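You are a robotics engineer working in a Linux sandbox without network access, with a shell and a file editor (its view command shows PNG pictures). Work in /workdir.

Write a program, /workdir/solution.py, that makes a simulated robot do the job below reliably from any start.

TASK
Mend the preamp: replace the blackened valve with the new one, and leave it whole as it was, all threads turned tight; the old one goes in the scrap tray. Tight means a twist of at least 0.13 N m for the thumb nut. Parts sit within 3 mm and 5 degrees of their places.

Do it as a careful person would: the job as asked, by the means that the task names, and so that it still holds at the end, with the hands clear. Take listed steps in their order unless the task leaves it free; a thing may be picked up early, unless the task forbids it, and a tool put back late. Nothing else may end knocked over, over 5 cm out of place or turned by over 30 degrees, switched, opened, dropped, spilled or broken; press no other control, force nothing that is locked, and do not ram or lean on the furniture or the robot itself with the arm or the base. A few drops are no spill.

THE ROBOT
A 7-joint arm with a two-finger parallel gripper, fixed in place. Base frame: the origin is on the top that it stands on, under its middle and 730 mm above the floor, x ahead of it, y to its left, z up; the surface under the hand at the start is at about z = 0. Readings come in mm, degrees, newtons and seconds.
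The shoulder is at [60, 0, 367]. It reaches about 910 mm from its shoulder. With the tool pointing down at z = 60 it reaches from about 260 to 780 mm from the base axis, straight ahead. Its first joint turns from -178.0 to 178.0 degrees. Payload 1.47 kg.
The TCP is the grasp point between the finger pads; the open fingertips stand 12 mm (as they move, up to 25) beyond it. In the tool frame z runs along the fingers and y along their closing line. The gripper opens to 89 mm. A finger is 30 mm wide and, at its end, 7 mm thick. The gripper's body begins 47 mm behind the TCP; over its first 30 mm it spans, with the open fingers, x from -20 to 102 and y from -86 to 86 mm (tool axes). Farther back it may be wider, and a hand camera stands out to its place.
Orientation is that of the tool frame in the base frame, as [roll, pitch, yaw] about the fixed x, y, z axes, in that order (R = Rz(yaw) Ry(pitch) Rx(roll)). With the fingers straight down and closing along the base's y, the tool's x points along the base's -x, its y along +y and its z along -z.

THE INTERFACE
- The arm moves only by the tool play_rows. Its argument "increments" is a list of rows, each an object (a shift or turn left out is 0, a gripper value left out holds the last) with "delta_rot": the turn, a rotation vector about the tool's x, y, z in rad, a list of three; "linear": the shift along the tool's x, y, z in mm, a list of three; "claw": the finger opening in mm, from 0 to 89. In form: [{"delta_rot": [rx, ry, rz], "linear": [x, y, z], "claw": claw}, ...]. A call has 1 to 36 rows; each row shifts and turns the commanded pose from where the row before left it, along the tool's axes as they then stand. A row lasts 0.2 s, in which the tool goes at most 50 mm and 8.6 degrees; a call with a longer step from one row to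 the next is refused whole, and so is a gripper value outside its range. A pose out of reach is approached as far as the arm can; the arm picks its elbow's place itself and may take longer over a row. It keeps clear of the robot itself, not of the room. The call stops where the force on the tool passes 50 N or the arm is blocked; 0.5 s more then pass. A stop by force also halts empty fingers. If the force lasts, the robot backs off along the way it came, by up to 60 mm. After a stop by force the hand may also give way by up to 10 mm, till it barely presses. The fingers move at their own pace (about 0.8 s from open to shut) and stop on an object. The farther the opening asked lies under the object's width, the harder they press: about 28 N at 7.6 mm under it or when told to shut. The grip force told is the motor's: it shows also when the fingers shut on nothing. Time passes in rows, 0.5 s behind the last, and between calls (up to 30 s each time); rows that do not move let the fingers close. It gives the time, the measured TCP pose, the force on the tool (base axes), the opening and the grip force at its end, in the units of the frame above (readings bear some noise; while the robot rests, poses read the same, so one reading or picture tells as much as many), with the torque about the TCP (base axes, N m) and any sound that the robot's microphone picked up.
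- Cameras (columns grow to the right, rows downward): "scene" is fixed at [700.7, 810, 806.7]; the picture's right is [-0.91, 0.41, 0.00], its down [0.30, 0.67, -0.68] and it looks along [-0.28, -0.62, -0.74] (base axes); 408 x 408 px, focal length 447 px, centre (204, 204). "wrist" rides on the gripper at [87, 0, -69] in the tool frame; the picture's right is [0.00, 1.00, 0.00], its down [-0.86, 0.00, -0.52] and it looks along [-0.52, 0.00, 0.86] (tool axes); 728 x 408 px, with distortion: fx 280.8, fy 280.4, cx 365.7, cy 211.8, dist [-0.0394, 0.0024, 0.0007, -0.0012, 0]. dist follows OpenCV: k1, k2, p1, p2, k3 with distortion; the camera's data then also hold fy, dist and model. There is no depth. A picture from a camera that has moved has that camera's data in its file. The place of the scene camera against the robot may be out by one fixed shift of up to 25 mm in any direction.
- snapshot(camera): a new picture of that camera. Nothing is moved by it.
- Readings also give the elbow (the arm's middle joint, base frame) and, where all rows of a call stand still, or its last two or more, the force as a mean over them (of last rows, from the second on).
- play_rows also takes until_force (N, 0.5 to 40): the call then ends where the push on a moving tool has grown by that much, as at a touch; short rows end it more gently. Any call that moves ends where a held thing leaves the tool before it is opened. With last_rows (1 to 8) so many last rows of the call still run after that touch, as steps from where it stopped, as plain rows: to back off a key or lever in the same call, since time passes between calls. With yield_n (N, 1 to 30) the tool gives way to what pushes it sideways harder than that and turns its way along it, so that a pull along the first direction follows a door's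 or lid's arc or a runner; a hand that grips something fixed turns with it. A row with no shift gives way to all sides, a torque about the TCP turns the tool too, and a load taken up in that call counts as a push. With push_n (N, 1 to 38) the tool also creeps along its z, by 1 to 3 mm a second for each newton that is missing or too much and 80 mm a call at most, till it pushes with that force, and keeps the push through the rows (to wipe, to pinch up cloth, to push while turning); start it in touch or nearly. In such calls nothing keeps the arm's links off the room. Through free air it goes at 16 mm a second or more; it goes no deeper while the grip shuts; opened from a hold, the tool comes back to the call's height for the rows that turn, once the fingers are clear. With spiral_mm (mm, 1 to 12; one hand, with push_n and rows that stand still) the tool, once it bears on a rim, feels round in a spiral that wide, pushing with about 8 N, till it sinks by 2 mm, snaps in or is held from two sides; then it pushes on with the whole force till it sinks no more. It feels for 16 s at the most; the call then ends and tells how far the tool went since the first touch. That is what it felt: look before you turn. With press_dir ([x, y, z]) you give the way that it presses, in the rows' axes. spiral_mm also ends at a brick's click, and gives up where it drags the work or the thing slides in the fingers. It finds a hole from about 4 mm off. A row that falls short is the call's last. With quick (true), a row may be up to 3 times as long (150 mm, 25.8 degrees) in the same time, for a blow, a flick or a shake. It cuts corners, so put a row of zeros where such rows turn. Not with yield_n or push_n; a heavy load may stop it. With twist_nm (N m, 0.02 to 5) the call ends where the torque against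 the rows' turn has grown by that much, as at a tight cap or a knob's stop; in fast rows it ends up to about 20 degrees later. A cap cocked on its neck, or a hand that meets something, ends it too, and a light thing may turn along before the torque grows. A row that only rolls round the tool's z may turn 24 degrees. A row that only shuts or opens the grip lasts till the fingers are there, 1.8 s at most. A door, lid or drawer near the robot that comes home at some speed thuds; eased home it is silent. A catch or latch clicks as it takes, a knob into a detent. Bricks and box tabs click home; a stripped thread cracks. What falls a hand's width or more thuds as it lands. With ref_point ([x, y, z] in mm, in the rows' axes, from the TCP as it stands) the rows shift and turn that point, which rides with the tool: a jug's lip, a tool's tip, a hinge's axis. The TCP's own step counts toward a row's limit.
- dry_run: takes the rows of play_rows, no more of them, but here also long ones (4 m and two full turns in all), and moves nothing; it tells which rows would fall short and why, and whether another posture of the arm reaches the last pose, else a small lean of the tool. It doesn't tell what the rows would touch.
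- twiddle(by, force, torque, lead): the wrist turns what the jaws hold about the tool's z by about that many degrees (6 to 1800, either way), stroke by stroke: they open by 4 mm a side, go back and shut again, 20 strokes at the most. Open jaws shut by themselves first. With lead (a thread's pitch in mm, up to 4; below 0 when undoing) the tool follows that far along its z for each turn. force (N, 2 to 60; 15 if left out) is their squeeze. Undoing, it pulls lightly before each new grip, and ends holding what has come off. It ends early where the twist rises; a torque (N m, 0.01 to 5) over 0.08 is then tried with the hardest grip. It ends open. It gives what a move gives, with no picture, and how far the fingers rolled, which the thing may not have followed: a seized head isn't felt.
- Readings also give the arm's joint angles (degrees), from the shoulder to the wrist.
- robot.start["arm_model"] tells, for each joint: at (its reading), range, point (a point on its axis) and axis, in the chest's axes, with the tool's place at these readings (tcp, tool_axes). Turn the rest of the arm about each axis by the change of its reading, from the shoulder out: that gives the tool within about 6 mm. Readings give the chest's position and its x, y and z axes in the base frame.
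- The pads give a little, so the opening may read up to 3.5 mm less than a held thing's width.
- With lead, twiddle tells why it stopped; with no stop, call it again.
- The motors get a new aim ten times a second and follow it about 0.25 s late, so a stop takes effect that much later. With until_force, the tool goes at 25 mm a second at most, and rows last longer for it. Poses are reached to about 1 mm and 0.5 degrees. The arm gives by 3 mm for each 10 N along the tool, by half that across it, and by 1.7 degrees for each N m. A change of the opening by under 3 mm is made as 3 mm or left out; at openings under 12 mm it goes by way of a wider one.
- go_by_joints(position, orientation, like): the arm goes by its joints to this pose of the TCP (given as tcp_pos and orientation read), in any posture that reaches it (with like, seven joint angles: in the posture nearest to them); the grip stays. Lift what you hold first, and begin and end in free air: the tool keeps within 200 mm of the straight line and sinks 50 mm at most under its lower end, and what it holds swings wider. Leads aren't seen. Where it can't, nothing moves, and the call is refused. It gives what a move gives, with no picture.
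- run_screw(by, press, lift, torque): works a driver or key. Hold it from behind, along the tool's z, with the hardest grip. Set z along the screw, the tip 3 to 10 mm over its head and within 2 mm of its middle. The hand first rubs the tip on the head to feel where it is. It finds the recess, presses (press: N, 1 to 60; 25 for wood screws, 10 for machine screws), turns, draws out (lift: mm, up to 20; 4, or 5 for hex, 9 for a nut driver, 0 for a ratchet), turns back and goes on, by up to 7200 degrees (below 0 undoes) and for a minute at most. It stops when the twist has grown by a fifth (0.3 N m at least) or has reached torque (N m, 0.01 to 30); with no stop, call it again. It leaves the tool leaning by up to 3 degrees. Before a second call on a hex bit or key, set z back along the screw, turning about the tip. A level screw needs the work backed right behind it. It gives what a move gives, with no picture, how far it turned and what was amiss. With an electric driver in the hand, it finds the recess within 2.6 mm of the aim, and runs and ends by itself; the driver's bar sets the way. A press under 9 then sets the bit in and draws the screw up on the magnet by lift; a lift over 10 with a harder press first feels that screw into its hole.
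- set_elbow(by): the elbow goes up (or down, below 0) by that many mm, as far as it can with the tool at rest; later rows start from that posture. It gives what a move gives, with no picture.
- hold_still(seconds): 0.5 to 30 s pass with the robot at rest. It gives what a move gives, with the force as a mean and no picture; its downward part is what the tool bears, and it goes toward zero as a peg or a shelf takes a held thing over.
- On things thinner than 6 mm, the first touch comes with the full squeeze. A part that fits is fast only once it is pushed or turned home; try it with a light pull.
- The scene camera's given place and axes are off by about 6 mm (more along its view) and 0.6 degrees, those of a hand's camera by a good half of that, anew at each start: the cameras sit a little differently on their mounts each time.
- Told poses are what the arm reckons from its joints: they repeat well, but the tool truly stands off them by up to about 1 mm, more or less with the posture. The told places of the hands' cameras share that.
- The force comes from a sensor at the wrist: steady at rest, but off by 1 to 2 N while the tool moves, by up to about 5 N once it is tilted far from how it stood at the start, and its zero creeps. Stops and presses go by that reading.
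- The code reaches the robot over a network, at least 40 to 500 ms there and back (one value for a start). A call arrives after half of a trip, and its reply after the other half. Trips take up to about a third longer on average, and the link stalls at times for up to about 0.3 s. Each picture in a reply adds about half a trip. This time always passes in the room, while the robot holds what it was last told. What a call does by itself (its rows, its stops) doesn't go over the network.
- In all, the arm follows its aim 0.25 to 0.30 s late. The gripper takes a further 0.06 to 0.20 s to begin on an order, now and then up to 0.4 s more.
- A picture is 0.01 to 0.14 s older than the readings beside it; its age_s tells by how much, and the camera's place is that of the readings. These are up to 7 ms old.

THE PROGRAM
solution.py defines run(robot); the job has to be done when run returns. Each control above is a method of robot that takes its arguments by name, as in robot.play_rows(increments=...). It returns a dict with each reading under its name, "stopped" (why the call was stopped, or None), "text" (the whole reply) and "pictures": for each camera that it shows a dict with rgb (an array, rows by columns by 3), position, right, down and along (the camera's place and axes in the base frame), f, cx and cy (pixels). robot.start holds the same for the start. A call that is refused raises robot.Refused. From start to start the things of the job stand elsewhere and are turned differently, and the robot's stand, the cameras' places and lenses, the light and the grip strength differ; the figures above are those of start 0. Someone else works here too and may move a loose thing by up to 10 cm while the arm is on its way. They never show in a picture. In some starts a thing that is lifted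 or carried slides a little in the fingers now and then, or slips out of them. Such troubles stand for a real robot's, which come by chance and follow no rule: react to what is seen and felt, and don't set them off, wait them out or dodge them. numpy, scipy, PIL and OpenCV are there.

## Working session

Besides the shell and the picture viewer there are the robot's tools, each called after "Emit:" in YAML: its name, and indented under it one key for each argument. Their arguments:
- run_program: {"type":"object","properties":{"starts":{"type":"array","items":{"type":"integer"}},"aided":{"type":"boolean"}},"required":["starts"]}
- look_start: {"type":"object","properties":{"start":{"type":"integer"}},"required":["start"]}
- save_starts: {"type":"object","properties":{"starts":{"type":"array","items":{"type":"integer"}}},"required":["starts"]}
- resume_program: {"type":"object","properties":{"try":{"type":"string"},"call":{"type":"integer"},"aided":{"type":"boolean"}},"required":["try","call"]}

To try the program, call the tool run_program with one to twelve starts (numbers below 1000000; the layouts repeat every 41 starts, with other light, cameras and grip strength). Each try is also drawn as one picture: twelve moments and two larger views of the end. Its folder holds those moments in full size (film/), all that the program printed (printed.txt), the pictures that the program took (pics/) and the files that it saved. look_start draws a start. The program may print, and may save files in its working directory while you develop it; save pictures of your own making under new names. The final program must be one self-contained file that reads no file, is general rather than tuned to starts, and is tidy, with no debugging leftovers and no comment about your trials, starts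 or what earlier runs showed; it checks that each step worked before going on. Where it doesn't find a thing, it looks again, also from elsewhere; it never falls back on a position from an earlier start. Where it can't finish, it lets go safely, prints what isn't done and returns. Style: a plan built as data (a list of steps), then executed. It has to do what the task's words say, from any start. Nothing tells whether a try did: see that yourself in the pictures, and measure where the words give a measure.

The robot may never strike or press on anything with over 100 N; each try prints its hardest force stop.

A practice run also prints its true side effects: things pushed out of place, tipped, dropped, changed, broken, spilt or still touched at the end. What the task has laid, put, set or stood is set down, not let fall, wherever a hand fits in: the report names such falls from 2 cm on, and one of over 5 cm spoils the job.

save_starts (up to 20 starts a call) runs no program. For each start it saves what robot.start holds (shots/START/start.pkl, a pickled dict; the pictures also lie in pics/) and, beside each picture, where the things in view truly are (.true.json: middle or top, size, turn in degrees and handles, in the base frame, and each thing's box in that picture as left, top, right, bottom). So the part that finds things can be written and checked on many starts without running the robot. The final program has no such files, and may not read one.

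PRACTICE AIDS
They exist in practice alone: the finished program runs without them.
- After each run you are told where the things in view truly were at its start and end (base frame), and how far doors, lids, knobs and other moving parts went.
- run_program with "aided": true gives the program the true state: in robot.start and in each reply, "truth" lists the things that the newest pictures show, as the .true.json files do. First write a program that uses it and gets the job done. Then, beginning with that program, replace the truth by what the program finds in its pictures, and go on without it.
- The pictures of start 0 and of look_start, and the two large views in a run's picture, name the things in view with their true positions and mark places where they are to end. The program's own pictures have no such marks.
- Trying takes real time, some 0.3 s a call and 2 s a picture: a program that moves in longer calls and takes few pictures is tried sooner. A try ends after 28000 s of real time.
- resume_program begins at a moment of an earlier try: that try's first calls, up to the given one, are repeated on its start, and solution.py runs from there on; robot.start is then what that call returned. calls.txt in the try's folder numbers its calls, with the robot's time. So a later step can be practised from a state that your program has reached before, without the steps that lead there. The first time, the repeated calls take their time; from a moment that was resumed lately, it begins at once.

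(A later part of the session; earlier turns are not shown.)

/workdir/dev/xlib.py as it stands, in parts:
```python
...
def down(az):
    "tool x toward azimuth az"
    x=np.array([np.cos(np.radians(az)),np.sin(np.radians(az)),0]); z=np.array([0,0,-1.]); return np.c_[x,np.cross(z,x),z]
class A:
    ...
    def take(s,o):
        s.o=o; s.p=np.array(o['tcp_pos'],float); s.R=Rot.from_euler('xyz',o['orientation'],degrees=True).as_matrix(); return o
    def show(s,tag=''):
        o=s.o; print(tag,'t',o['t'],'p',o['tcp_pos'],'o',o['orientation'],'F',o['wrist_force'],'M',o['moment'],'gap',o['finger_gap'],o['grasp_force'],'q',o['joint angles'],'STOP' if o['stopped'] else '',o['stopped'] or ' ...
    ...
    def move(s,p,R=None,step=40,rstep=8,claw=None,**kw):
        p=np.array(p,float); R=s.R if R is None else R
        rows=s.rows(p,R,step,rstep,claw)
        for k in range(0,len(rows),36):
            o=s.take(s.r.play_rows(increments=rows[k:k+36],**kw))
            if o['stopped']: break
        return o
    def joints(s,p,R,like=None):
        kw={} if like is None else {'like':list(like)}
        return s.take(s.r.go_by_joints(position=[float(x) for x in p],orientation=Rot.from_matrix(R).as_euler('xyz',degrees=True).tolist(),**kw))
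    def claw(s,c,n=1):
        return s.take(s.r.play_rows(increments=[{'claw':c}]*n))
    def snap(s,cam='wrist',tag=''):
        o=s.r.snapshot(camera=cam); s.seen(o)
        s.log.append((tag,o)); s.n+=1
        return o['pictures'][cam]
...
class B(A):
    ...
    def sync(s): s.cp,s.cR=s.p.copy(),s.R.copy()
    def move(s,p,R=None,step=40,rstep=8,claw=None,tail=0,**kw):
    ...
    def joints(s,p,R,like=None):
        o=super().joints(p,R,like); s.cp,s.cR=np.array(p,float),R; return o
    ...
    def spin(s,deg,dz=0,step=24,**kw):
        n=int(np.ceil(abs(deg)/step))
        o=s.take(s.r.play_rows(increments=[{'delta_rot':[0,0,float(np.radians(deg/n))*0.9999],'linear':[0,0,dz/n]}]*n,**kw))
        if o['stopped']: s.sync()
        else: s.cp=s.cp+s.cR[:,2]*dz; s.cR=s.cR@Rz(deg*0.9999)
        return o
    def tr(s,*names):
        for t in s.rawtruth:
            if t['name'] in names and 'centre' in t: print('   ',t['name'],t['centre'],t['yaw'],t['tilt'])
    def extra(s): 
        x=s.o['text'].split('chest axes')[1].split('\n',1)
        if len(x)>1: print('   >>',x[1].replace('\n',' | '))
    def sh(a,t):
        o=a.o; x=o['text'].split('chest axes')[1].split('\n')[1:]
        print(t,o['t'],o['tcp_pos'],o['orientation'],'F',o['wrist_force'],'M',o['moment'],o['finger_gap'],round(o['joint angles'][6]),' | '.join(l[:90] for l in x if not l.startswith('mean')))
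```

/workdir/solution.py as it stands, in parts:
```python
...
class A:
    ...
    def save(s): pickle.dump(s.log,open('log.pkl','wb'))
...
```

Emit:
resume_program:
  try: "runs/009_start0"
  call: 112
  aided: true

```text
start 0: the program ran to its end; ended at 485 s after 53 calls; force stops 0; side effects: preamp nut1 is still touched; picture: runs/014_start0/film.png
truly, at the start (base frame, mm): valve preamp middle [554.0, 371.0, 58.0], turned -114.0 degrees; valve guard middle [538.0, 379.0, 100.0], turned -114.0 degrees; valve middle [550.0, 406.0, 61.0], turned -114.0 degrees; valve middle [405.0, 238.0, 15.0], turned 122.0 degrees; thumb nut middle [570.0, 454.0, 112.0], turned -114.0 degrees; thumb nut middle [505.0, 304.0, 112.0], turned -114.0 degrees; blackened valve middle [526.0, 351.0, 61.0], turned -114.0 degrees; scrap tray top [498.0, 67.0, 4.0], turned 67.0 degrees
truly, at the end (base frame, mm): valve preamp middle [548.0, 372.0, 58.0], turned -110.0 degrees; valve guard middle [531.0, 378.0, 100.0], turned -110.0 degrees; valve middle [542.0, 406.0, 61.0], turned -110.0 degrees; valve middle [405.0, 238.0, 15.0], turned 122.0 degrees; thumb nut middle [572.0, 453.0, 124.0], turned 118.0 degrees; thumb nut middle [419.0, 391.0, 7.0], turned -90.0 degrees; blackened valve middle [521.0, 350.0, 61.0], turned -110.0 degrees; valve block middle [716.0, 225.0, 10.0], turned -135.0 degrees; scrap tray middle [498.0, 67.0, 13.0], turned 67.0 degrees
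[1.2, 0, 0] [ 8.000e-01 -1.000e-01  1.404e+02]
[0, 1.2, 0] [  0.3   1.8 145.3]
   r 0.8 [  0.8   1.5 145.3] [-1.3, -1.0, 4.8]
   r 1.4 [  1.4   1.3 145.2] [-1.2, -1.6, 4.4]
   r 2.0 [ -2.    0.3 140.5] [-6.9, -3.3, 0.4]
[-1.5, -1, 0] [ -1.3  -1.4 145.2]
   r 0.8 [ -0.9  -0.8 145.3] [-0.3, -0.5, 3.7]
   r 1.4 [ -0.4  -0.6 145.3] [-1.6, -1.5, 4.3]
   r 2.0 [ -3.    0.  140.6] [-3.7, 1.1, -0.2]
[1, -1.5, 0] [  0.   -1.8 145.5]
   r 0.8 [  2.4  -1.1 145.3] [-0.8, -0.9, 4.0]
   r 1.4 [  3.6  -1.  145.3] [-1.2, -1.5, 4.4]
   r 2.0 [  4.1  -1.4 145.2] [-1.5, -1.8, 4.9]
   r 2.6 [  4.8  -1.5 145.2] [-1.3, -2.1, 4.7]
   r 3.2 [  5.1  -2.1 145.4] [-1.3, -2.0, 5.2]
[-1.5, 1.5, 0] [ -0.9   1.4 145.3]
   r 0.8 [ -0.8   2.  145.3] [-1.4, -1.9, 4.5]
   r 1.4 [  0.    2.  145.1] [-1.4, -2.1, 4.5]
   r 2.0 [  0.2   1.6 145.1] [-1.4, -1.9, 4.9]
   r 2.6 [  1.4   0.8 145.2] [-1.7, -1.6, 4.8]
   r 3.2 [ -4.6   0.5 140.7] [-11.7, -5.8, 3.5]
    valve preamp [550.0, 372.0, 58.0] -111.0 0
    thumb nut [563.0, 454.0, 126.0] 119.0 1
    thumb nut [419.0, 391.0, 7.0] -90.0 0
[1.2, 0, 0] [  0.8   0.3 145.5]
spiral 437.4 [575.4, 452.3, 136.0] [-179.8, 0.3, -169.9] F [0.3, -0.7, 0.8] M [0.14, 0.04, -0.01] 19.2 -136 stopped in row 5: it sank and bears again, or is held from two sides; the commanded pose i
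[0, 1.2, 0] [  0.4   1.7 145.1]
spiral 458.7 [568.8, 452.3, 145.4] [-180.0, 0.3, -170.1] F [1.4, -1.4, 3.6] M [0.08, 0.01, -0.01] 19.2 -135 
[-1.5, -1, 0] [ -1.5  -0.6 145.3]
spiral 472.6 [563.9, 454.1, 140.7] [-179.6, -0.5, -170.1] F [-0.1, -0.9, 0.8] M [0.09, 0.02, 0.0] 19.2 -135 stopped in row 5: it sank and bears again, or is held from two sides; the commanded pose i
[1, -1.5, 0] [  1.3  -1.4 145.5]
spiral 483.8 [573.4, 451.5, 135.8] [180.0, -0.2, -170.1] F [-0.1, -0.3, 0.4] M [0.05, 0.01, 0.01] 19.2 -136 stopped in row 5: it sank and bears again, or is held from two sides; the commanded pose i
    valve preamp [548.0, 372.0, 58.0] -110.0 0
    thumb nut [572.0, 453.0, 124.0] 118.0 1
    thumb nut [419.0, 391.0, 7.0] -90.0 0
```

```bash
cd /workdir; cat dev/xlib.py > solution.py; cat >> solution.py <<'E'
def run(robot):
    a=B(robot)
    N=np.array([570.1,453.5,0]); R=down(-170)
    a.joints(N+[0,0,160],R)
    for d in ([0,0,0],[0.5,0,0],[-.5,0,0],[0,.5,0],[0,-.5,0],[0,0,0]):
        a.move(N+d+[0,0,149]); a.move(N+d+[0,0,136],step=2,until_force=2.5); print(d,np.round(a.p-N,1))
        if a.p[2]<142: break
    a.snap(); a.tr('thumb nut')
    a.move(a.cp+[0,0,-1.5])
    for k in range(11):
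        a.spin(290,0.8,twist_nm=0.07); a.sh('turn')
        if a.o['stopped']: break
        a.claw(30); a.spin(-290); 
        if k==0: a.move(a.cp+[0,0,-2])
        a.claw(10)
        if k in (0,1,4): a.snap(); a.tr('thumb nut')
    a.snap(); a.tr('thumb nut','valve preamp')
    for k in range(9):
        a.spin(5,step=2.5); a.sh('more')
        if abs(a.o['moment'][2])>0.3: break
    a.snap(); a.tr('thumb nut','valve preamp')
    a.claw(30)
E
```

```text
(no output)
```

Emit:
resume_program:
  try: "runs/009_start0"
  call: 112
  aided: true

```text
start 0: the program ran to its end; ended at 413 s after 46 calls; force stops 0; side effects: none; picture: runs/015_start0/film.png
truly, at the start (base frame, mm): valve preamp middle [554.0, 371.0, 58.0], turned -114.0 degrees; valve guard middle [538.0, 379.0, 100.0], turned -114.0 degrees; valve middle [550.0, 406.0, 61.0], turned -114.0 degrees; valve middle [405.0, 238.0, 15.0], turned 122.0 degrees; thumb nut middle [570.0, 454.0, 112.0], turned -114.0 degrees; thumb nut middle [505.0, 304.0, 112.0], turned -114.0 degrees; blackened valve middle [526.0, 351.0, 61.0], turned -114.0 degrees; scrap tray top [498.0, 67.0, 4.0], turned 67.0 degrees
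truly, at the end (base frame, mm): valve preamp middle [553.0, 372.0, 58.0], turned -113.0 degrees; valve guard middle [537.0, 379.0, 100.0], turned -114.0 degrees; valve middle [549.0, 406.0, 61.0], turned -113.0 degrees; valve middle [405.0, 238.0, 15.0], turned 122.0 degrees; thumb nut middle [569.0, 454.0, 113.0], turned 131.0 degrees; thumb nut middle [419.0, 391.0, 7.0], turned -90.0 degrees; blackened valve middle [525.0, 351.0, 61.0], turned -113.0 degrees; valve block middle [716.0, 225.0, 10.0], turned -135.0 degrees; scrap tray middle [498.0, 67.0, 13.0], turned 67.0 degrees
[0, 0, 0] [  0.   -0.3 140.4]
    thumb nut [569.0, 454.0, 117.0] 119.0 0
    thumb nut [419.0, 391.0, 7.0] -90.0 0
turn 339.1 [569.9, 453.7, 140.1] [-180.0, -0.2, -100.3] F [-3.7, -1.7, 4.0] M [0.09, 0.0, 0.02] 19.2 134 
    thumb nut [569.0, 454.0, 116.0] -171.0 0
    thumb nut [419.0, 391.0, 7.0] -90.0 0
turn 352.1 [569.9, 453.7, 136.3] [-180.0, 0.1, -100.1] F [-0.5, -0.8, 2.7] M [0.04, 0.0, 0.0] 19.2 134 
    thumb nut [569.0, 454.0, 115.0] -100.0 0
    thumb nut [419.0, 391.0, 7.0] -90.0 0
turn 362.4 [569.7, 453.9, 135.1] [-179.9, 0.0, -100.3] F [0.0, -0.8, 2.4] M [0.07, 0.02, 0.02] 19.2 134 
turn 372.1 [569.9, 453.3, 133.6] [-179.9, 0.0, -100.4] F [-0.3, -1.4, 2.6] M [0.04, 0.06, 0.02] 19.2 134 
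turn 382.3 [570.0, 453.8, 132.0] [179.9, -0.1, -100.3] F [-1.2, -1.2, 2.4] M [0.12, -0.06, -0.02] 19.2 134 
    thumb nut [569.0, 454.0, 114.0] 114.0 0
    thumb nut [419.0, 391.0, 7.0] -90.0 0
turn 393.2 [569.9, 453.5, 131.0] [180.0, 0.2, -100.3] F [-0.3, -0.9, 2.4] M [0.14, -0.01, 0.01] 19.2 133 
turn 400.8 [570.5, 453.2, 130.5] [-179.9, 0.0, 179.0] F [0.2, -1.2, 0.1] M [0.14, -0.03, 0.01] 19.2 -124 stopped in row 2: the torque grew by the amount asked; the commanded pose is now the measu
    valve preamp [553.0, 372.0, 58.0] -113.0 0
    thumb nut [569.0, 454.0, 113.0] 176.0 0
    thumb nut [419.0, 391.0, 7.0] -90.0 0
more 402.3 [570.5, 453.1, 130.5] [-179.9, 0.0, 174.2] F [-0.4, -0.1, -0.2] M [0.07, -0.02, 0.0] 19.2 -120 
more 403.4 [570.5, 453.1, 130.5] [-179.9, 0.0, 169.1] F [-0.3, -1.3, 0.1] M [0.08, -0.06, 0.01] 19.2 -115 
more 404.6 [570.5, 453.1, 130.5] [-179.9, 0.0, 164.2] F [0.1, -0.4, 0.1] M [0.15, 0.01, 0.01] 19.2 -110 
more 405.7 [570.5, 453.0, 130.5] [-179.9, 0.0, 159.0] F [0.8, -0.3, -0.3] M [0.15, 0.05, -0.02] 19.2 -106 
more 406.9 [570.5, 453.0, 130.5] [-179.9, 0.0, 154.3] F [0.5, 0.2, -0.1] M [0.14, -0.01, 0.01] 19.2 -101 
more 408.0 [570.5, 453.0, 130.5] [-179.9, 0.0, 149.2] F [0.5, -1.1, 0.5] M [0.15, 0.06, 0.03] 19.2 -96 
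more 409.2 [570.4, 453.0, 130.5] [-179.9, 0.0, 144.3] F [0.6, 0.2, 0.0] M [0.06, -0.03, 0.02] 19.2 -92 
more 410.3 [570.4, 453.0, 130.5] [-179.9, 0.0, 139.2] F [0.2, -0.1, -0.1] M [0.13, 0.0, 0.0] 19.2 -87 
more 411.6 [570.4, 453.0, 130.5] [-179.9, 0.0, 134.2] F [0.5, -0.3, 0.1] M [0.11, 0.04, 0.01] 19.2 -82 
    valve preamp [553.0, 372.0, 58.0] -113.0 0
    thumb nut [569.0, 454.0, 113.0] 131.0 0
    thumb nut [419.0, 391.0, 7.0] -90.0 0
```

```bash
cd /workdir; head -14 runs/015*/printed.txt | cut -c1-150
```

```text
[0, 0, 0] [  0.   -0.3 140.4]
    thumb nut [569.0, 454.0, 117.0] 119.0 0
    thumb nut [419.0, 391.0, 7.0] -90.0 0
turn 339.1 [569.9, 453.7, 140.1] [-180.0, -0.2, -100.3] F [-3.7, -1.7, 4.0] M [0.09, 0.0, 0.02] 19.2 134 
    thumb nut [569.0, 454.0, 116.0] -171.0 0
    thumb nut [419.0, 391.0, 7.0] -90.0 0
turn 352.1 [569.9, 453.7, 136.3] [-180.0, 0.1, -100.1] F [-0.5, -0.8, 2.7] M [0.04, 0.0, 0.0] 19.2 134 
    thumb nut [569.0, 454.0, 115.0] -100.0 0
    thumb nut [419.0, 391.0, 7.0] -90.0 0
turn 362.4 [569.7, 453.9, 135.1] [-179.9, 0.0, -100.3] F [0.0, -0.8, 2.4] M [0.07, 0.02, 0.02] 19.2 134 
turn 372.1 [569.9, 453.3, 133.6] [-179.9, 0.0, -100.4] F [-0.3, -1.4, 2.6] M [0.04, 0.06, 0.02] 19.2 134 
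turn 382.3 [570.0, 453.8, 132.0] [179.9, -0.1, -100.3] F [-1.2, -1.2, 2.4] M [0.12, -0.06, -0.02] 19.2 134 
    thumb nut [569.0, 454.0, 114.0] 114.0 0
    thumb nut [419.0, 391.0, 7.0] -90.0 0
```

```bash
cd /workdir; tail -1 runs/015*/calls.txt; cat dev/xlib.py > solution.py; cat >> solution.py <<'E'
def run(robot):
    a=B(robot)
    a.spin(-40); a.move(a.cp+[0,0,1.5]); a.claw(10)
    for k in range(3):
        a.spin(280,0.6,twist_nm=0.1); a.sh('turn')
        if a.o['stopped']: break
        a.claw(30); a.spin(-280); a.claw(10)
    a.snap(); a.tr('thumb nut','valve preamp')
    for k in range(12):
        a.spin(4,step=2,) ; a.take(robot.hold_still(seconds=0.5)); print(a.o['orientation'][2],a.o['moment'],a.o['wrist_force'],a.o['grasp_force']); 
        if 'heard' in a.o['text']: a.extra()
    a.snap(); a.tr('thumb nut','valve preamp')
    a.claw(30)
E
```

```text
158 413.3 s play_rows
```

Emit:
resume_program:
  try: "runs/015_start0"
  call: 158
  aided: true

```text
start 0: the program ran to its end; ended at 459 s after 35 calls; force stops 0; side effects: none; picture: runs/016_start0/film.png
truly, at the start (base frame, mm): valve preamp middle [554.0, 371.0, 58.0], turned -114.0 degrees; valve guard middle [538.0, 379.0, 100.0], turned -114.0 degrees; valve middle [550.0, 406.0, 61.0], turned -114.0 degrees; valve middle [405.0, 238.0, 15.0], turned 122.0 degrees; thumb nut middle [570.0, 454.0, 112.0], turned -114.0 degrees; thumb nut middle [505.0, 304.0, 112.0], turned -114.0 degrees; blackened valve middle [526.0, 351.0, 61.0], turned -114.0 degrees; scrap tray top [498.0, 67.0, 4.0], turned 67.0 degrees
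truly, at the end (base frame, mm): valve preamp middle [553.0, 372.0, 58.0], turned -113.0 degrees; valve guard middle [537.0, 379.0, 100.0], turned -114.0 degrees; valve middle [549.0, 406.0, 61.0], turned -113.0 degrees; valve middle [405.0, 238.0, 15.0], turned 122.0 degrees; thumb nut middle [569.0, 454.0, 112.0], turned 98.0 degrees; thumb nut middle [419.0, 391.0, 7.0], turned -90.0 degrees; blackened valve middle [525.0, 351.0, 61.0], turned -113.0 degrees; scrap tray top [498.0, 67.0, 4.0], turned 67.0 degrees; valve block middle [716.0, 225.0, 10.0], turned -135.0 degrees; scrap tray middle [498.0, 67.0, 13.0], turned 67.0 degrees
turn 420.0 [570.2, 453.7, 131.5] [179.8, 0.1, -106.0] F [-3.2, -0.2, 0.2] M [0.13, -0.04, -0.01] 19.2 139 
turn 427.6 [569.8, 452.6, 131.9] [-179.8, 0.3, 69.6] F [0.2, -1.9, 0.1] M [0.06, -0.1, -0.11] 19.2 -23 stopped in row 6: the torque grew by the amount asked; the commanded pose is now the measu
    valve preamp [553.0, 372.0, 58.0] -113.0 0
    thumb nut [569.0, 454.0, 112.0] 105.0 0
    thumb nut [419.0, 391.0, 7.0] -90.0 0
66.1 [0.09, -0.09, 0.08] [0.1, -0.1, 0.0] 21.5
62.1 [0.08, 0.02, 0.06] [-0.4, -1.0, 0.3] 22.6
58.2 [0.1, 0.04, 0.09] [-0.1, -0.8, 0.7] 22.7
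54.3 [0.04, -0.09, 0.11] [0.1, 0.2, 0.1] 22.7
50.2 [0.13, -0.13, 0.12] [2.3, 2.4, 0.0] 23.8
45.9 [0.12, 0.08, 0.04] [0.0, -0.9, 0.2] 24.0
42.2 [0.17, 0.1, -0.01] [0.2, -0.8, 0.2] 24.2
38.0 [0.11, 0.07, -0.05] [0.1, -0.9, 0.1] 23.3
34.1 [0.08, 0.03, -0.03] [0.0, -0.7, 0.2] 23.6
29.8 [0.1, 0.03, -0.08] [0.3, -0.4, -0.2] 22.2
26.1 [0.1, -0.15, 0.06] [1.7, 2.5, 0.0] 22.5
22.3 [0.15, 0.01, 0.14] [-3.2, -0.1, 0.4] 22.3
    valve preamp [553.0, 372.0, 58.0] -113.0 0
    thumb nut [569.0, 454.0, 112.0] 98.0 0
    thumb nut [419.0, 391.0, 7.0] -90.0 0
```

```bash
cd /workdir; cat dev/xlib.py > solution.py; cat >> solution.py <<'E'
def run(robot):
    a=B(robot)
    a.spin(-40); a.move(a.cp+[0,0,1.5]); a.claw(0); a.show('grip0')
    a.spin(280,0.6); a.claw(30); a.spin(-280)
    for tq in (0.16,0.2,0.25,0.35,0.6):
        a.take(robot.twiddle(by=360,torque=tq,lead=0.8,force=30)); a.sync(); print(tq,a.o['t'],a.o['tcp_pos'],a.o['orientation'],a.o['moment'],a.o['finger_gap']); a.extra()
        a.snap(); a.tr('thumb nut','valve preamp')
E
```

```text
(no output)
```

Emit:
resume_program:
  try: "runs/015_start0"
  call: 158
  aided: true

```text
start 0: the program ran to its end; ended at 518 s after 16 calls; force stops 0; side effects: none; picture: runs/017_start0/film.png
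truly, at the start (base frame, mm): valve preamp middle [554.0, 371.0, 58.0], turned -114.0 degrees; valve guard middle [538.0, 379.0, 100.0], turned -114.0 degrees; valve middle [550.0, 406.0, 61.0], turned -114.0 degrees; valve middle [405.0, 238.0, 15.0], turned 122.0 degrees; thumb nut middle [570.0, 454.0, 112.0], turned -114.0 degrees; thumb nut middle [505.0, 304.0, 112.0], turned -114.0 degrees; blackened valve middle [526.0, 351.0, 61.0], turned -114.0 degrees; scrap tray top [498.0, 67.0, 4.0], turned 67.0 degrees
truly, at the end (base frame, mm): valve preamp middle [553.0, 372.0, 58.0], turned -113.0 degrees; valve guard middle [537.0, 379.0, 100.0], turned -114.0 degrees; valve middle [549.0, 407.0, 61.0], turned -113.0 degrees; valve middle [405.0, 238.0, 15.0], turned 122.0 degrees; thumb nut middle [569.0, 454.0, 112.0], turned 93.0 degrees; thumb nut middle [419.0, 391.0, 7.0], turned -90.0 degrees; blackened valve middle [525.0, 351.0, 61.0], turned -113.0 degrees; valve block middle [716.0, 225.0, 10.0], turned -135.0 degrees; scrap tray middle [498.0, 67.0, 13.0], turned 67.0 degrees
grip0 t 416.8 p [570.4, 453.1, 131.7] o [-179.9, 0.0, 174.0] F [-0.1, -0.2, -0.1] M [0.09, -0.04, -0.01] gap 19.5 27.7 q [25.0, 60.1, 29.2, 63.4, -28.4, 63.1, -119.6]  
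0.16 439.6 [569.6, 453.8, 132.4] [179.9, 0.1, 123.9] [0.09, 0.05, 0.0] 30.1
   >> fingers rolled: 109.0 | strokes: 3 | stopped: the twist at the wrist rose to the torque asked for
    valve preamp [553.0, 372.0, 58.0] -113.0 0
    thumb nut [569.0, 454.0, 112.0] 101.0 0
    thumb nut [419.0, 391.0, 7.0] -90.0 0
0.2 453.1 [570.0, 453.7, 132.1] [180.0, 0.1, 97.2] [0.1, 0.0, -0.01] 30.4
   >> fingers rolled: 21.0 | strokes: 2 | stopped: the twist at the wrist rose to the torque asked for
    valve preamp [553.0, 372.0, 58.0] -113.0 0
    thumb nut [569.0, 454.0, 112.0] 98.0 0
    thumb nut [419.0, 391.0, 7.0] -90.0 0
0.25 465.3 [569.9, 454.0, 132.0] [179.9, 0.1, 93.2] [0.04, -0.01, -0.01] 29.1
   >> fingers rolled: 1.0 | strokes: 2 | stopped: the twist at the wrist rose to the torque asked for
    valve preamp [553.0, 372.0, 58.0] -113.0 0
    thumb nut [569.0, 454.0, 112.0] 96.0 0
    thumb nut [419.0, 391.0, 7.0] -90.0 0
0.35 488.4 [570.0, 452.8, 132.0] [180.0, 0.3, -86.0] [0.04, -0.03, 0.0] 29.1
   >> fingers rolled: 360.0 | strokes: 3
    valve preamp [553.0, 372.0, 58.0] -113.0 0
    thumb nut [569.0, 454.0, 112.0] 94.0 0
    thumb nut [419.0, 391.0, 7.0] -90.0 0
0.6 517.9 [570.5, 453.2, 131.7] [179.9, 0.5, -85.4] [0.05, -0.02, -0.01] 29.1
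   >> fingers rolled: 360.0 | strokes: 3
    valve preamp [553.0, 372.0, 58.0] -113.0 0
    thumb nut [569.0, 454.0, 112.0] 93.0 0
    thumb nut [419.0, 391.0, 7.0] -90.0 0
```

```bash
cd /workdir; cat > dev/reach.py <<'E'
import pickle,json,numpy as np
for i in range(41):
    S=pickle.load(open(f'shots/{i}/start.pkl','rb')); m=S['arm_model']
    P=np.array(m['point']); sh=P[1]+S['chest position']
    T={}
    for c in('scene','wrist'):
        for t in json.load(open(f'shots/{i}/pics/000_{c}.true.json'))['things']:
            T.setdefault(t['name'],{})[tuple(t.get('centre',t.get('top')))]=t
    d=lambda p:int(np.hypot(*(np.array(p[:2])-sh[:2])))
    az=lambda p:np.degrees(np.arctan2(p[1]-sh[1],p[0]-sh[0]))
    sp=[t for p,t in T['valve'].items() if p[2]<30][0]
    print(i,np.round(sh),'nuts',[d(p) for p in T['thumb nut']],'V2',[d(p) for p in T['blackened valve']],'spare',d(sp['centre']),'axis rel',int((sp['yaw']-90-az(sp['centre'])+180)%360-180),'tray',d(list(T['scrap tray'])[0]), 'yawrel',int((list(T['valve preamp'].values())[0]['yaw']-az(list(T['valve preamp'])[0])+180)%360-180), 'L',np.round(np.linalg.norm(np.diff(np.r_[P,[m['tcp']]],axis=0),axis=1)).astype(int) if i<3 else '')
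for t in T.values(): pass
import glob
seen=set()
for f in glob.glob('shots/*/pics/*.true.json'):
    for t in json.load(open(f))['things']:
        k=(t['name'],tuple(t['size']))
        if k not in seen: seen.add(k); print(t['name'],t['size'],t.get('tilt'),t.get('foot_top_z'))
E
python3 dev/reach.py
```

```text
0 [ 60.   0. 367.] nuts [682, 538] V2 [583] spare 419 axis rel -2 tray 443 yawrel -150 L [  0 293  53 351   0 123 150]
1 [ 60.  -0. 367.] nuts [546, 382] V2 [434] spare 516 axis rel -159 tray 436 yawrel -178 L [  0 293  53 351   0 123 150]
2 [ 60.   0. 367.] nuts [638, 474] V2 [526] spare 585 axis rel 114 tray 475 yawrel -176 L [  0 293  52 351   0 123 150]
3 [ 60.   0. 367.] nuts [626, 473] V2 [521] spare 630 axis rel -55 tray 507 yawrel -156 L 
4 [ 60.   0. 367.] nuts [660, 516] V2 [560] spare 817 axis rel -16 tray 389 yawrel -150 L 
5 [ 60.   0. 367.] nuts [734, 597] V2 [639] spare 718 axis rel -175 tray 589 yawrel -146 L 
6 [ 60.   0. 367.] nuts [690, 526] V2 [578] spare 695 axis rel 108 tray 374 yawrel -174 L 
7 [ 60.  -0. 367.] nuts [367, 255] V2 [284] spare 523 axis rel -18 tray 436 yawrel -131 L 
8 [ 60.  -0. 367.] nuts [641, 477] V2 [529] spare 658 axis rel -86 tray 507 yawrel -175 L 
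9 [ 60.  -0. 367.] nuts [687, 595] V2 [621] spare 401 axis rel 23 tray 416 yawrel -123 L 
10 [ 60.  -0. 367.] nuts [691, 531] V2 [581] spare 779 axis rel 55 tray 426 yawrel -165 L 
11 [ 60.   0. 367.] nuts [622, 459] V2 [511] spare 619 axis rel -170 tray 536 yawrel -172 L 
12 [ 60.   0. 367.] nuts [708, 600] V2 [633] spare 678 axis rel -17 tray 484 yawrel 132 L 
13 [ 60.   0. 367.] nuts [654, 518] V2 [559] spare 606 axis rel -173 tray 452 yawrel 147 L 
14 [ 60.   0. 367.] nuts [548, 558] V2 [550] spare 769 axis rel -45 tray 507 yawrel -86 L 
15 [ 60.  -0. 367.] nuts [678, 519] V2 [569] spare 773 axis rel 0 tray 678 yawrel 166 L 
16 [ 60.  -0. 367.] nuts [678, 521] V2 [571] spare 464 axis rel -70 tray 663 yawrel -161 L 
17 [ 60.   0. 367.] nuts [569, 409] V2 [460] spare 622 axis rel -31 tray 436 yawrel -165 L 
18 [ 60.   0. 367.] nuts [643, 537] V2 [568] spare 835 axis rel 98 tray 693 yawrel -129 L 
19 [ 60.   0. 367.] nuts [454, 319] V2 [360] spare 678 axis rel 6 tray 484 yawrel -143 L 
20 [ 60.   0. 367.] nuts [619, 496] V2 [532] spare 741 axis rel 115 tray 585 yawrel -137 L 
21 [ 60.   0. 367.] nuts [657, 552] V2 [582] spare 456 axis rel -143 tray 419 yawrel -128 L 
22 [ 60.   0. 367.] nuts [629, 479] V2 [525] spare 786 axis rel -88 tray 475 yawrel -154 L 
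23 [ 60.  -0. 367.] nuts [684, 532] V2 [579] spare 615 axis rel -11 tray 507 yawrel -155 L 
24 [ 60.   0. 367.] nuts [703, 602] V2 [631] spare 638 axis rel -116 tray 428 yawrel -126 L 
25 [ 60.   0. 367.] nuts [640, 482] V2 [532] spare 742 axis rel 159 tray 301 yawrel 166 L 
26 [ 60.   0. 367.] nuts [533, 381] V2 [429] spare 700 axis rel -135 tray 522 yawrel -155 L 
27 [ 60.   0. 367.] nuts [595, 431] V2 [483] spare 451 axis rel 68 tray 400 yawrel -174 L 
28 [ 60.   0. 367.] nuts [652, 502] V2 [548] spare 826 axis rel 78 tray 601 yawrel 158 L 
29 [ 60.   0. 367.] nuts [673, 518] V2 [566] spare 764 axis rel 77 tray 559 yawrel -159 L 
30 [ 60.   0. 367.] nuts [480, 317] V2 [369] spare 807 axis rel -11 tray 589 yawrel 179 L 
31 [ 60.   0. 367.] nuts [639, 475] V2 [527] spare 617 axis rel -152 tray 452 yawrel 177 L 
32 [ 60.   0. 367.] nuts [715, 594] V2 [631] spare 660 axis rel 175 tray 509 yawrel -136 L 
33 [ 60.  -0. 367.] nuts [706, 556] V2 [602] spare 736 axis rel -95 tray 507 yawrel 157 L 
34 [ 60.   0. 367.] nuts [626, 462] V2 [514] spare 799 axis rel -52 tray 363 yawrel -176 L 
35 [ 60.   0. 367.] nuts [680, 519] V2 [569] spare 636 axis rel -67 tray 418 yawrel 170 L 
36 [ 60.   0. 367.] nuts [696, 631] V2 [647] spare 782 axis rel 106 tray 517 yawrel 113 L 
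37 [ 60.   0. 367.] nuts [606, 448] V2 [498] spare 662 axis rel -1 tray 545 yawrel 165 L 
38 [ 60.   0. 367.] nuts [651, 565] V2 [588] spare 435 axis rel 81 tray 627 yawrel 122 L 
39 [ 60.   0. 367.] nuts [713, 622] V2 [648] spare 784 axis rel 149 tray 585 yawrel -122 L 
40 [ 60.  -0. 367.] nuts [662, 514] V2 [560] spare 386 axis rel -159 tray 436 yawrel -152 L 
valve preamp [196.0, 110.0, 115.0] 0 [0.0, 115.0]
valve guard [192.0, 44.0, 10.0] 0 [95.0, 106.0]
valve [30.0, 30.0, 74.0] 0 [24.0, 98.0]
thumb nut [20.0, 19.0, 13.0] 0 [105.0, 118.0]
blackened valve [30.0, 30.0, 74.0] 0 [24.0, 98.0]
scrap tray [84.0, 129.0] None None
scrap tray [90.0, 135.0, 25.0] 0 [0.0, 25.0]
noise module [40.0, 128.0, 52.0] 0 [0.0, 52.0]
preamp leaflet [420.0, 193.0, 265.0] 0 [0.0, 265.0]
modular synth leaflet [420.0, 193.0, 265.0] 0 [0.0, 265.0]
modular synth case [238.0, 138.0, 44.0] 0 [0.0, 44.0]
valve block [64.0, 64.0, 20.0] 0 [0.0, 20.0]
screw block [108.0, 36.0, 16.0] 0 [0.0, 16.0]
```

```bash
cd /workdir; mkdir -p src; cat > src/00_head.py <<'E'
"""Mend the valve preamp: nuts off, guard off, valves swapped, guard on, nuts tight.

Things are found in the hand camera's pictures by fitting the edges of simple
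models to them; the same fit calibrates the camera on its mount.  The job is a
list of steps (see make_plan), each of which checks its own result.
Lengths are in mm, angles in degrees unless they are rotation vectors.
"""
from dataclasses import dataclass, field

import cv2
import numpy as np
from scipy import ndimage
from scipy.spatial.transform import Rotation


class Failed(Exception):
    """A step did not work, and may be tried again."""


# ------------------------------------------------------------------ geometry

UP = np.array([0.0, 0.0, 1.0])


def vec(*parts):
    return np.array(parts, float)


def unit(v):
    return v / np.maximum(np.linalg.norm(v, axis=-1, keepdims=True), 1e-9)


def turn(axis, degrees):
    return Rotation.from_euler(axis, degrees, degrees=True).as_matrix()


def turn_by(rotvec):
    return Rotation.from_rotvec(rotvec).as_matrix()


def turn_between(a, b):
    """The rotation vector, in a's axes, that takes the frame a to the frame b."""
    return Rotation.from_matrix(a.T @ b).as_rotvec()


def heading(degrees):
    return vec(np.cos(np.radians(degrees)), np.sin(np.radians(degrees)), 0)


def azimuth(v):
    return float(np.degrees(np.arctan2(v[1], v[0])))


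def wrap(degrees):
    return (degrees + 180) % 360 - 180


def frame(z, x):
    """The frame with this z axis whose x axis lies nearest to x."""
    z = unit(z)
    x = unit(x - z * (x @ z))
    return np.column_stack([x, np.cross(z, x), z])


def downward(degrees, lean=0.0):
    """Fingers down with the camera toward an azimuth, then leant so that they point that way."""
    return frame(-UP, heading(degrees)) @ turn("y", lean)


@dataclass
class Pose:
    p: np.ndarray
    R: np.ndarray = field(default_factory=lambda: np.eye(3))

    def __matmul__(self, other):
        return Pose(self.p + self.R @ other.p, self.R @ other.R)

    def __call__(self, points):
        return np.asarray(points, float) @ self.R.T + self.p

    def inv(self):
        return Pose(-self.R.T @ self.p, self.R.T)

    def local(self, points):
        return (np.asarray(points, float) - self.p) @ self.R

    def shifted(self, by):
        return Pose(self.p + by, self.R)

    def raised(self, by):
        return self.shifted(UP * by)

    def backed(self, by):
        return self.shifted(-self.R[:, 2] * by)

    def nudged(self, step):
        """Moved by a shift and a rotation vector in its own axes."""
        return self @ Pose(step[:3], turn_by(step[3:]))

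    @property
    def yaw(self):
        return azimuth(self.R[:, 0])

    @property
    def tilt(self):
        return float(np.degrees(np.arccos(np.clip(self.R[2, 2], -1, 1))))


def flat_pose(p, yaw, z=0.0):
    return Pose(vec(p[0], p[1], z), turn("z", yaw))


E
cat > src/10_fit.py <<'E'
# -------------------------------------------------------------------- models

def finger_tip(gap):
    """How far the fingertips stand beyond the TCP; they swing on 55 mm links."""
    return float(np.sqrt(55.0 ** 2 - (gap / 2 - 9) ** 2) - 30.0)


class Model:
    """A rigid thing: the edges that show in a picture, and the solids that hide them."""

    def __init__(self):
        self.points, self.tangents = np.zeros((0, 3)), np.zeros((0, 3))
        self.sides, self.boxes, self.drums = [], [], []

    def line(self, a, b, pitch=4.0):
        a, b = vec(*a), vec(*b)
        count = max(int(np.linalg.norm(b - a) / pitch), 1)
        along = (np.arange(count)[:, None] + 1) / (count + 1)
        self.points = np.vstack([self.points, a + along * (b - a)])
        self.tangents = np.vstack([self.tangents, np.tile(unit(b - a), (count, 1))])
        return self

    def loop(self, corners, pitch=4.0):
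        for a, b in zip(corners, corners[1:] + corners[:1]):
            self.line(a, b, pitch)
        return self

    def oblong(self, x0, x1, y0, y1, z, pitch=4.0):
        return self.loop([(x0, y0, z), (x1, y0, z), (x1, y1, z), (x0, y1, z)], pitch)

    def ring(self, x, y, z, radius, count=24):
        angle = (np.arange(count) + 0.5) * 2 * np.pi / count
        cos, sin, zero = np.cos(angle), np.sin(angle), np.zeros(count)
        self.points = np.vstack([self.points, np.c_[cos, sin, zero] * radius + (x, y, z)])
        self.tangents = np.vstack([self.tangents, np.c_[-sin, cos, zero]])
        return self

    def box(self, x0, x1, y0, y1, z0, z1):
        self.boxes.append((vec(x0, y0, z0), vec(x1, y1, z1)))
        return self

    def drum(self, x, y, z0, z1, radius, outline=0):
        """An upright cylinder, with so many edge points on each side of its outline."""
        self.drums.append((x, y, z0, z1, radius))
        if outline:
            self.sides.append((x, y, z0, z1, radius, outline))
        return self

    def edges(self, eye):
        """The edge points and their tangents as seen from a place in the model's frame."""
        points, tangents = [self.points], [self.tangents]
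        for x, y, z0, z1, radius, count in self.sides:
            to_eye = eye[:2] - (x, y)
            distance = np.linalg.norm(to_eye)
            if distance < 1.5 * radius:
                continue
            heights = np.linspace(z0, z1, count + 2)[1:-1]
            for sign in (-1, 1):
                angle = np.arctan2(to_eye[1], to_eye[0]) + sign * np.arccos(radius / distance)
                foot = vec(x + radius * np.cos(angle), y + radius * np.sin(angle), 0)
                points.append(foot + heights[:, None] * UP)
                tangents.append(np.tile(UP, (count, 1)))
        return np.vstack(points), np.vstack(tangents)

    def hides(self, eye, points, grow=-0.3):
        """Which of the points lie behind the model's solids, all in the model's frame."""
        ray = points - eye
        ray[np.abs(ray) < 1e-9] = 1e-9
        end = 1 - 0.5 / np.linalg.norm(ray, axis=1)
        hidden = np.zeros(len(points), bool)
        for low, high in self.boxes:
            a, b = (low - grow - eye) / ray, (high + grow - eye) / ray
            enter, leave = np.minimum(a, b).max(1), np.maximum(a, b).min(1)
            hidden |= np.maximum(enter, 0) < np.minimum(leave, end)
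        flat = (ray[:, :2] ** 2).sum(1)
        for x, y, z0, z1, radius in self.drums:
            off = eye[:2] - (x, y)
            middle = -(ray[:, :2] @ off) / flat
            half = np.sqrt(np.maximum(middle ** 2 - (off @ off - (radius + grow) ** 2) / flat, 0))
            a, b = (z0 - grow - eye[2]) / ray[:, 2], (z1 + grow - eye[2]) / ray[:, 2]
            enter = np.maximum(middle - half, np.minimum(a, b))
            leave = np.minimum(middle + half, np.maximum(a, b))
            hidden |= np.maximum(enter, 0) < np.minimum(leave, end)
        return hidden


def hand_model(gap):
    """The fingers and the gripper's body, in the tool frame."""
    tip, half = finger_tip(gap), gap / 2
    model = Model().box(-38, 38, -55, 55, -160, -68)
    for inner, outer, width, z0, z1 in ((0, 7, 15, tip - 20, tip), (0, 15, 15, tip - 46, tip - 19),
                                        (4, 38, 18, tip - 72, tip - 46), (10, 70, 18, -100, tip - 62)):
        model.box(-width, width, half + inner, half + outer, z0, z1)
        model.box(-width, width, -half - outer, -half - inner, z0, z1)
    return model


# ------------------------------------------------------------------ pictures

class View:
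    """A picture, with its camera's place and with the hand that shows in it."""

    def __init__(self, picture, mount=None, tool=None, gap=None):
        self.rgb = np.asarray(picture["rgb"], np.float32)
        self.told = Pose(np.array(picture["position"], float),
                         np.column_stack([picture[k] for k in ("right", "down", "along")]))
        self.focal = vec(picture["f"], picture.get("fy", picture["f"]))
        self.centre = vec(picture["cx"], picture["cy"]) - PIXEL_SHIFT
        self.dist = np.array(picture.get("dist", np.zeros(5)), float)
        self.mount = np.zeros(6) if mount is None else mount
        self.tool = tool
        self.hand = None if tool is None else hand_model(gap)
        self.tone = np.sqrt(cv2.GaussianBlur(self.rgb, (0, 0), 0.6) + 10)

    @property
    def camera(self):
        return self.told.nudged(self.mount)

    def pixels(self, seen):
        """Where points that are given in the camera's frame show."""
        k1, k2, p1, p2, k3 = self.dist
        xy = np.clip(seen[..., :2] / np.maximum(seen[..., 2:], 1e-3), -2, 2)
        x, y = xy[..., 0], xy[..., 1]
        r2 = x * x + y * y
        gain = 1 + r2 * (k1 + r2 * (k2 + r2 * k3))
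        return np.stack([x * gain + 2 * p1 * x * y + p2 * (r2 + 2 * x * x),
                         y * gain + p1 * (r2 + 2 * y * y) + 2 * p2 * x * y], -1) * self.focal + self.centre

    def project(self, points):
        return self.pixels(self.camera.local(points))

    def rays(self, pixels):
        """The directions, in the base frame, in which these pixels look."""
        target = np.asarray(pixels, float)
        xy = (target - self.centre) / self.focal
        for _ in range(8):
            seen = np.concatenate([xy, np.ones_like(xy[..., :1])], -1)
            xy = xy + (target - self.pixels(seen)) / self.focal
        return unit(np.concatenate([xy, np.ones_like(xy[..., :1])], -1)) @ self.camera.R.T

    def at_height(self, pixels, z):
        rays, eye = self.rays(pixels), self.camera.p
        return eye + rays * ((z - eye[2]) / np.minimum(rays[..., 2:], -1e-3))

    def shows(self, points, margin=3, grow=1.5):
        """Which points lie in the picture and clear of the hand."""
        seen = self.camera.local(points)
        uv = self.pixels(seen)
        rows, columns = self.rgb.shape[:2]
        inside = (seen[:, 2] > 10) & np.all((uv > margin) & (uv < vec(columns, rows) - 1 - margin), 1)
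        if self.hand is not None:
            inside &= ~self.hand.hides(self.tool.local(self.camera.p), self.tool.local(points), grow)
        return inside

    def sample(self, image, uv):
        """The image's values at these pixels, interpolated."""
        flat = uv.reshape(-1, 2).astype(np.float32)
        padded = np.resize(flat, (len(flat) // 1024 + 1, 1024, 2))
        values = cv2.remap(image, padded, None, cv2.INTER_LINEAR, borderMode=cv2.BORDER_REPLICATE)
        return values.reshape(-1, *image.shape[2:])[:len(flat)].reshape(uv.shape[:-1] + image.shape[2:])

    def colours(self, points):
        return self.sample(self.rgb, self.project(points))


PIXEL_SHIFT = 0.0


# ----------------------------------------------------------------- edge fits

def find_edges(view, uv, normals, span):
    """The offset along each normal to the likeliest edge within a span, and its strength."""
    steps = np.arange(-span - 1.5, span + 1.6, 0.5)
    tangents = normals[:, ::-1] * (1, -1)
    lines = uv[:, None] + steps[:, None] * normals[:, None]
    profile = sum(view.sample(view.tone, lines + side * tangents[:, None]) for side in (-0.8, 0, 0.8)) / 3
    slope = np.linalg.norm(profile[:, 2:] - profile[:, :-2], axis=2)
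    before, middle, after = slope[:, :-2], slope[:, 1:-1], slope[:, 2:]
    offsets = steps[2:-2]
    score = np.where((middle >= before) & (middle > after), np.sqrt(middle), 0)
    score = score * np.exp(-0.5 * (offsets / (0.8 * span)) ** 2)
    at = np.arange(len(uv)), score.argmax(1)
    bend = np.minimum(before[at] - 2 * middle[at] + after[at], -1e-6)
    offset = offsets[at[1]] + np.clip(0.25 * (before[at] - after[at]) / bend, -0.25, 0.25)
    return offset, np.where(score[at] > 0, middle[at], 0)


def edge_rows(view, model, pose, span, others=()):
    """A model's visible edge points: their offsets in pixels, weights and derivatives.

    The derivatives are by the model's pose and by the camera's mount, each in its own axes.
    """
    camera = view.camera
    eye = pose.local(camera.p)
    points, tangents = model.edges(eye)
    world = pose(points)
    keep = view.shows(world, margin=span + 2) & ~model.hides(eye, points)
    for other, where in others:
        keep &= ~other.hides(where.local(camera.p), where.local(world), grow=1.0)
    points, tangents, seen = points[keep], tangents[keep], camera.local(world[keep])
    if not len(points):
        return np.zeros(0), np.zeros(0), np.zeros((0, 12))
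    to_camera = camera.R.T @ pose.R
    uv = view.pixels(seen)
    slopes = np.stack([view.pixels(seen + 0.01 * axis) - uv for axis in np.eye(3)], -1) / 0.01
    along = unit(np.einsum("nij,nj->ni", slopes, tangents @ to_camera.T))
    normals = along[:, ::-1] * (1, -1)
    offset, strength = find_edges(view, uv, normals, span)
    by_camera = np.einsum("ni,nij->nj", normals, slopes)
    by_model = by_camera @ to_camera
    rows = np.hstack([by_model, np.cross(points, by_model), -by_camera, -np.cross(seen, by_camera)])
    return offset, np.clip((strength - 0.15) / 0.6, 0, 1), rows


FREE = 1e4
ON_BENCH = vec(FREE, FREE, 1e-3, 1e-5, 1e-5, FREE)
MOUNT_SLACK = vec(4, 4, 4, 0.008, 0.008, 0.008)
POSE_SLACK = vec(0.25, 0.25, 0.25, 0.0006, 0.0006, 0.0006)


def fit(views, model, pose, slack=ON_BENCH, spans=(8, 6, 4, 3, 2, 2, 1.5), others=(), calibrate=False):
    """Move a model till its edges lie on those of the views.

    slack says how far the pose may stray from the guess, along and about its own axes.
    With calibrate, the views' shared mount is fitted as well.
    Returns the pose and the share of the model's edge points that found an edge.
    """
    guess, mount, match = pose, views[0].mount, 0.0
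    count = 12 if calibrate else 6
    prior = np.r_[slack, MOUNT_SLACK][:count] ** -2.0
    for span in spans:
        normal = np.diag(prior)
        strayed = np.r_[guess.R.T @ (pose.p - guess.p), turn_between(guess.R, pose.R), mount]
        pull = -prior * strayed[:count]
        found = []
        for view in views:
            offset, weight, rows = edge_rows(view, model, pose, span, others)
            found.append((np.abs(offset) < 1.0) & (weight > 0.1))
            weight = weight / (1 + (offset / (0.35 * span)) ** 2) / (0.4 * span) ** 2
            block, wish = rows.T @ (rows * weight[:, None]), rows.T @ (weight * offset)
            if len(views) > 1:
                # Each view's own pose is a little off, which limits what it can tell.
                spread = block[:, 6:] @ np.linalg.inv(block[6:, 6:] + np.diag(POSE_SLACK ** -2.0))
                block, wish = block - spread @ block[6:], wish - spread @ wish[6:]
            normal, pull = normal + block[:count, :count], pull + wish[:count]
        step = np.linalg.solve(normal, pull)
        pose = pose.nudged(step[:6])
        if calibrate:
            mount += step[6:]
        found = np.concatenate(found)
        match = found.sum() / max(len(found), 12)
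    return pose, match


E
cat > dev/util.py <<'E'
import glob,json,pickle,sys,os,numpy as np,cv2
from PIL import Image
def source(): return ''.join(open(f).read() for f in sorted(glob.glob('/workdir/src/*.py')))
exec(compile(source(),'/workdir/solution.py','exec'),globals())
CAMT=Pose(vec(87.6,0.0,-69.4),np.column_stack([vec(0,1,0),vec(-0.857,0,-0.515),vec(-0.515,0,0.857)]))
def load(png,mount,gap=89,camt=None):
    pic=json.load(open(png.replace('.png','.json'))); pic['rgb']=np.array(Image.open(png).convert('RGB'))
    v=View(pic,mount)
    if 'wrist' in png: v.tool=v.told@(camt or CAMT).inv(); v.hand=hand_model(gap)
    return v
def overlay(v,items,sc=3,crop=None,others=()):
    im=cv2.resize(np.clip(v.rgb*1.25,0,255).astype(np.uint8),None,fx=sc,fy=sc,interpolation=cv2.INTER_CUBIC)
    al=[]
    for m,pose in items:
        eye=pose.local(v.camera.p); P,T=m.edges(eye); W=pose(P)
        k=v.shows(W)&~m.hides(eye,P)
        for o,w in others: k&=~o.hides(w.local(v.camera.p),w.local(W),1.0)
        uv=(v.project(W[k])+0.5)*sc-0.5; al.append(uv)
        for u in uv: cv2.circle(im,(int(round(u[0]*16)),int(round(u[1]*16))),16,(0,255,255),-1,cv2.LINE_AA,4)
    if crop=='auto':
        al=np.vstack(al)
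        if len(al):
            lo=np.maximum(al.min(0)-30,0).astype(int); hi=(al.max(0)+30).astype(int); im=im[lo[1]:hi[1],lo[0]:hi[0]]
    elif crop: im=im[crop[1]*sc:crop[3]*sc,crop[0]*sc:crop[2]*sc]
    return im
def tile(ims,cols,out='/workdir/dev/t.png',size=None):
    if size: ims=[cv2.resize(i,None,fx=min(size[0]/i.shape[1],size[1]/i.shape[0]),fy=min(size[0]/i.shape[1],size[1]/i.shape[0]),interpolation=cv2.INTER_AREA) for i in ims]
    w=max(i.shape[1] for i in ims);h=max(i.shape[0] for i in ims); rows=-(-len(ims)//cols)
    O=np.zeros((h*rows,w*cols,3),np.uint8)
    for k,i in enumerate(ims): O[k//cols*h:k//cols*h+i.shape[0],k%cols*w:k%cols*w+i.shape[1]]=i
    Image.fromarray(O).save(out)
np.set_printoptions(precision=2,suppress=True,linewidth=170)
E
cat > dev/geo0.py <<'E'
from util import *
for i in range(4):
    S=pickle.load(open(f'/workdir/shots/{i}/start.pkl','rb')); v=View(S['pictures']['wrist'])
    T=Pose(vec(*S['tcp_pos']),Rotation.from_euler('xyz',S['orientation'],degrees=True).as_matrix()); c=T.inv()@v.told
    print(c.p,np.round(c.R.T.ravel()*1000),v.focal,v.centre,v.dist*100)
# orthorectify pictures in the preamp frame
m=np.zeros(6); A=flat_pose((537.2,379.3),-113.3)
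def ortho(png,z,A,x0=-110,x1=110,y0=-50,y1=85,s=4):
    v=load(png,m); X,Y=np.meshgrid(np.arange(x0,x1,1/s),np.arange(y1,y0,-1/s))
    im=np.clip(v.colours(A(np.stack([X,Y,X*0+z],-1)))*1.3,0,255).astype(np.uint8).copy()
    for x in range(x0,x1,10): cv2.line(im,(int((x-x0)*s),0),(int((x-x0)*s),12 if x%50 else 30),(255,255,0))
    for y in range(y0,y1,10): cv2.line(im,(0,int((y1-y)*s)),(12 if y%50 else 30,int((y1-y)*s)),(255,255,0))
    return im
R='/workdir/runs/'
tile([ortho(R+'011_start0/pics/259_wrist.png',36,A),ortho(R+'010_start0/pics/144_wrist.png',105.5,A),ortho(R+'010_start0/pics/183_wrist.png',36,A),ortho(R+'010_start0/pics/183_wrist.png',80,A)],2)
E
cd dev; python3 geo0.py
```

```text
[ 88.1   0.4 -69.6] [   0. 1000.    2. -857.    1. -516. -516.   -1.  857.] [280.8 280.4] [365.7 211.8] [-3.94  0.24  0.07 -0.12  0.  ]
[ 88.1   -0.85 -69.7 ] [   1. 1000.   -1. -857.   -0. -516. -516.    1.  857.] [280.8 280.4] [365.7 211.8] [-3.94  0.24  0.07 -0.12  0.  ]
[ 86.58  -1.95 -70.05] [  -1. 1000.    0. -856.   -1. -518. -518.   -1.  856.] [280.8 280.4] [365.7 211.8] [-3.94  0.24  0.07 -0.12  0.  ]
[ 87.6   -0.76 -69.7 ] [  -2. 1000.    0. -855.   -1. -518. -518.   -1.  855.] [280.8 280.4] [365.7 211.8] [-3.94  0.24  0.07 -0.12  0.  ]
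```

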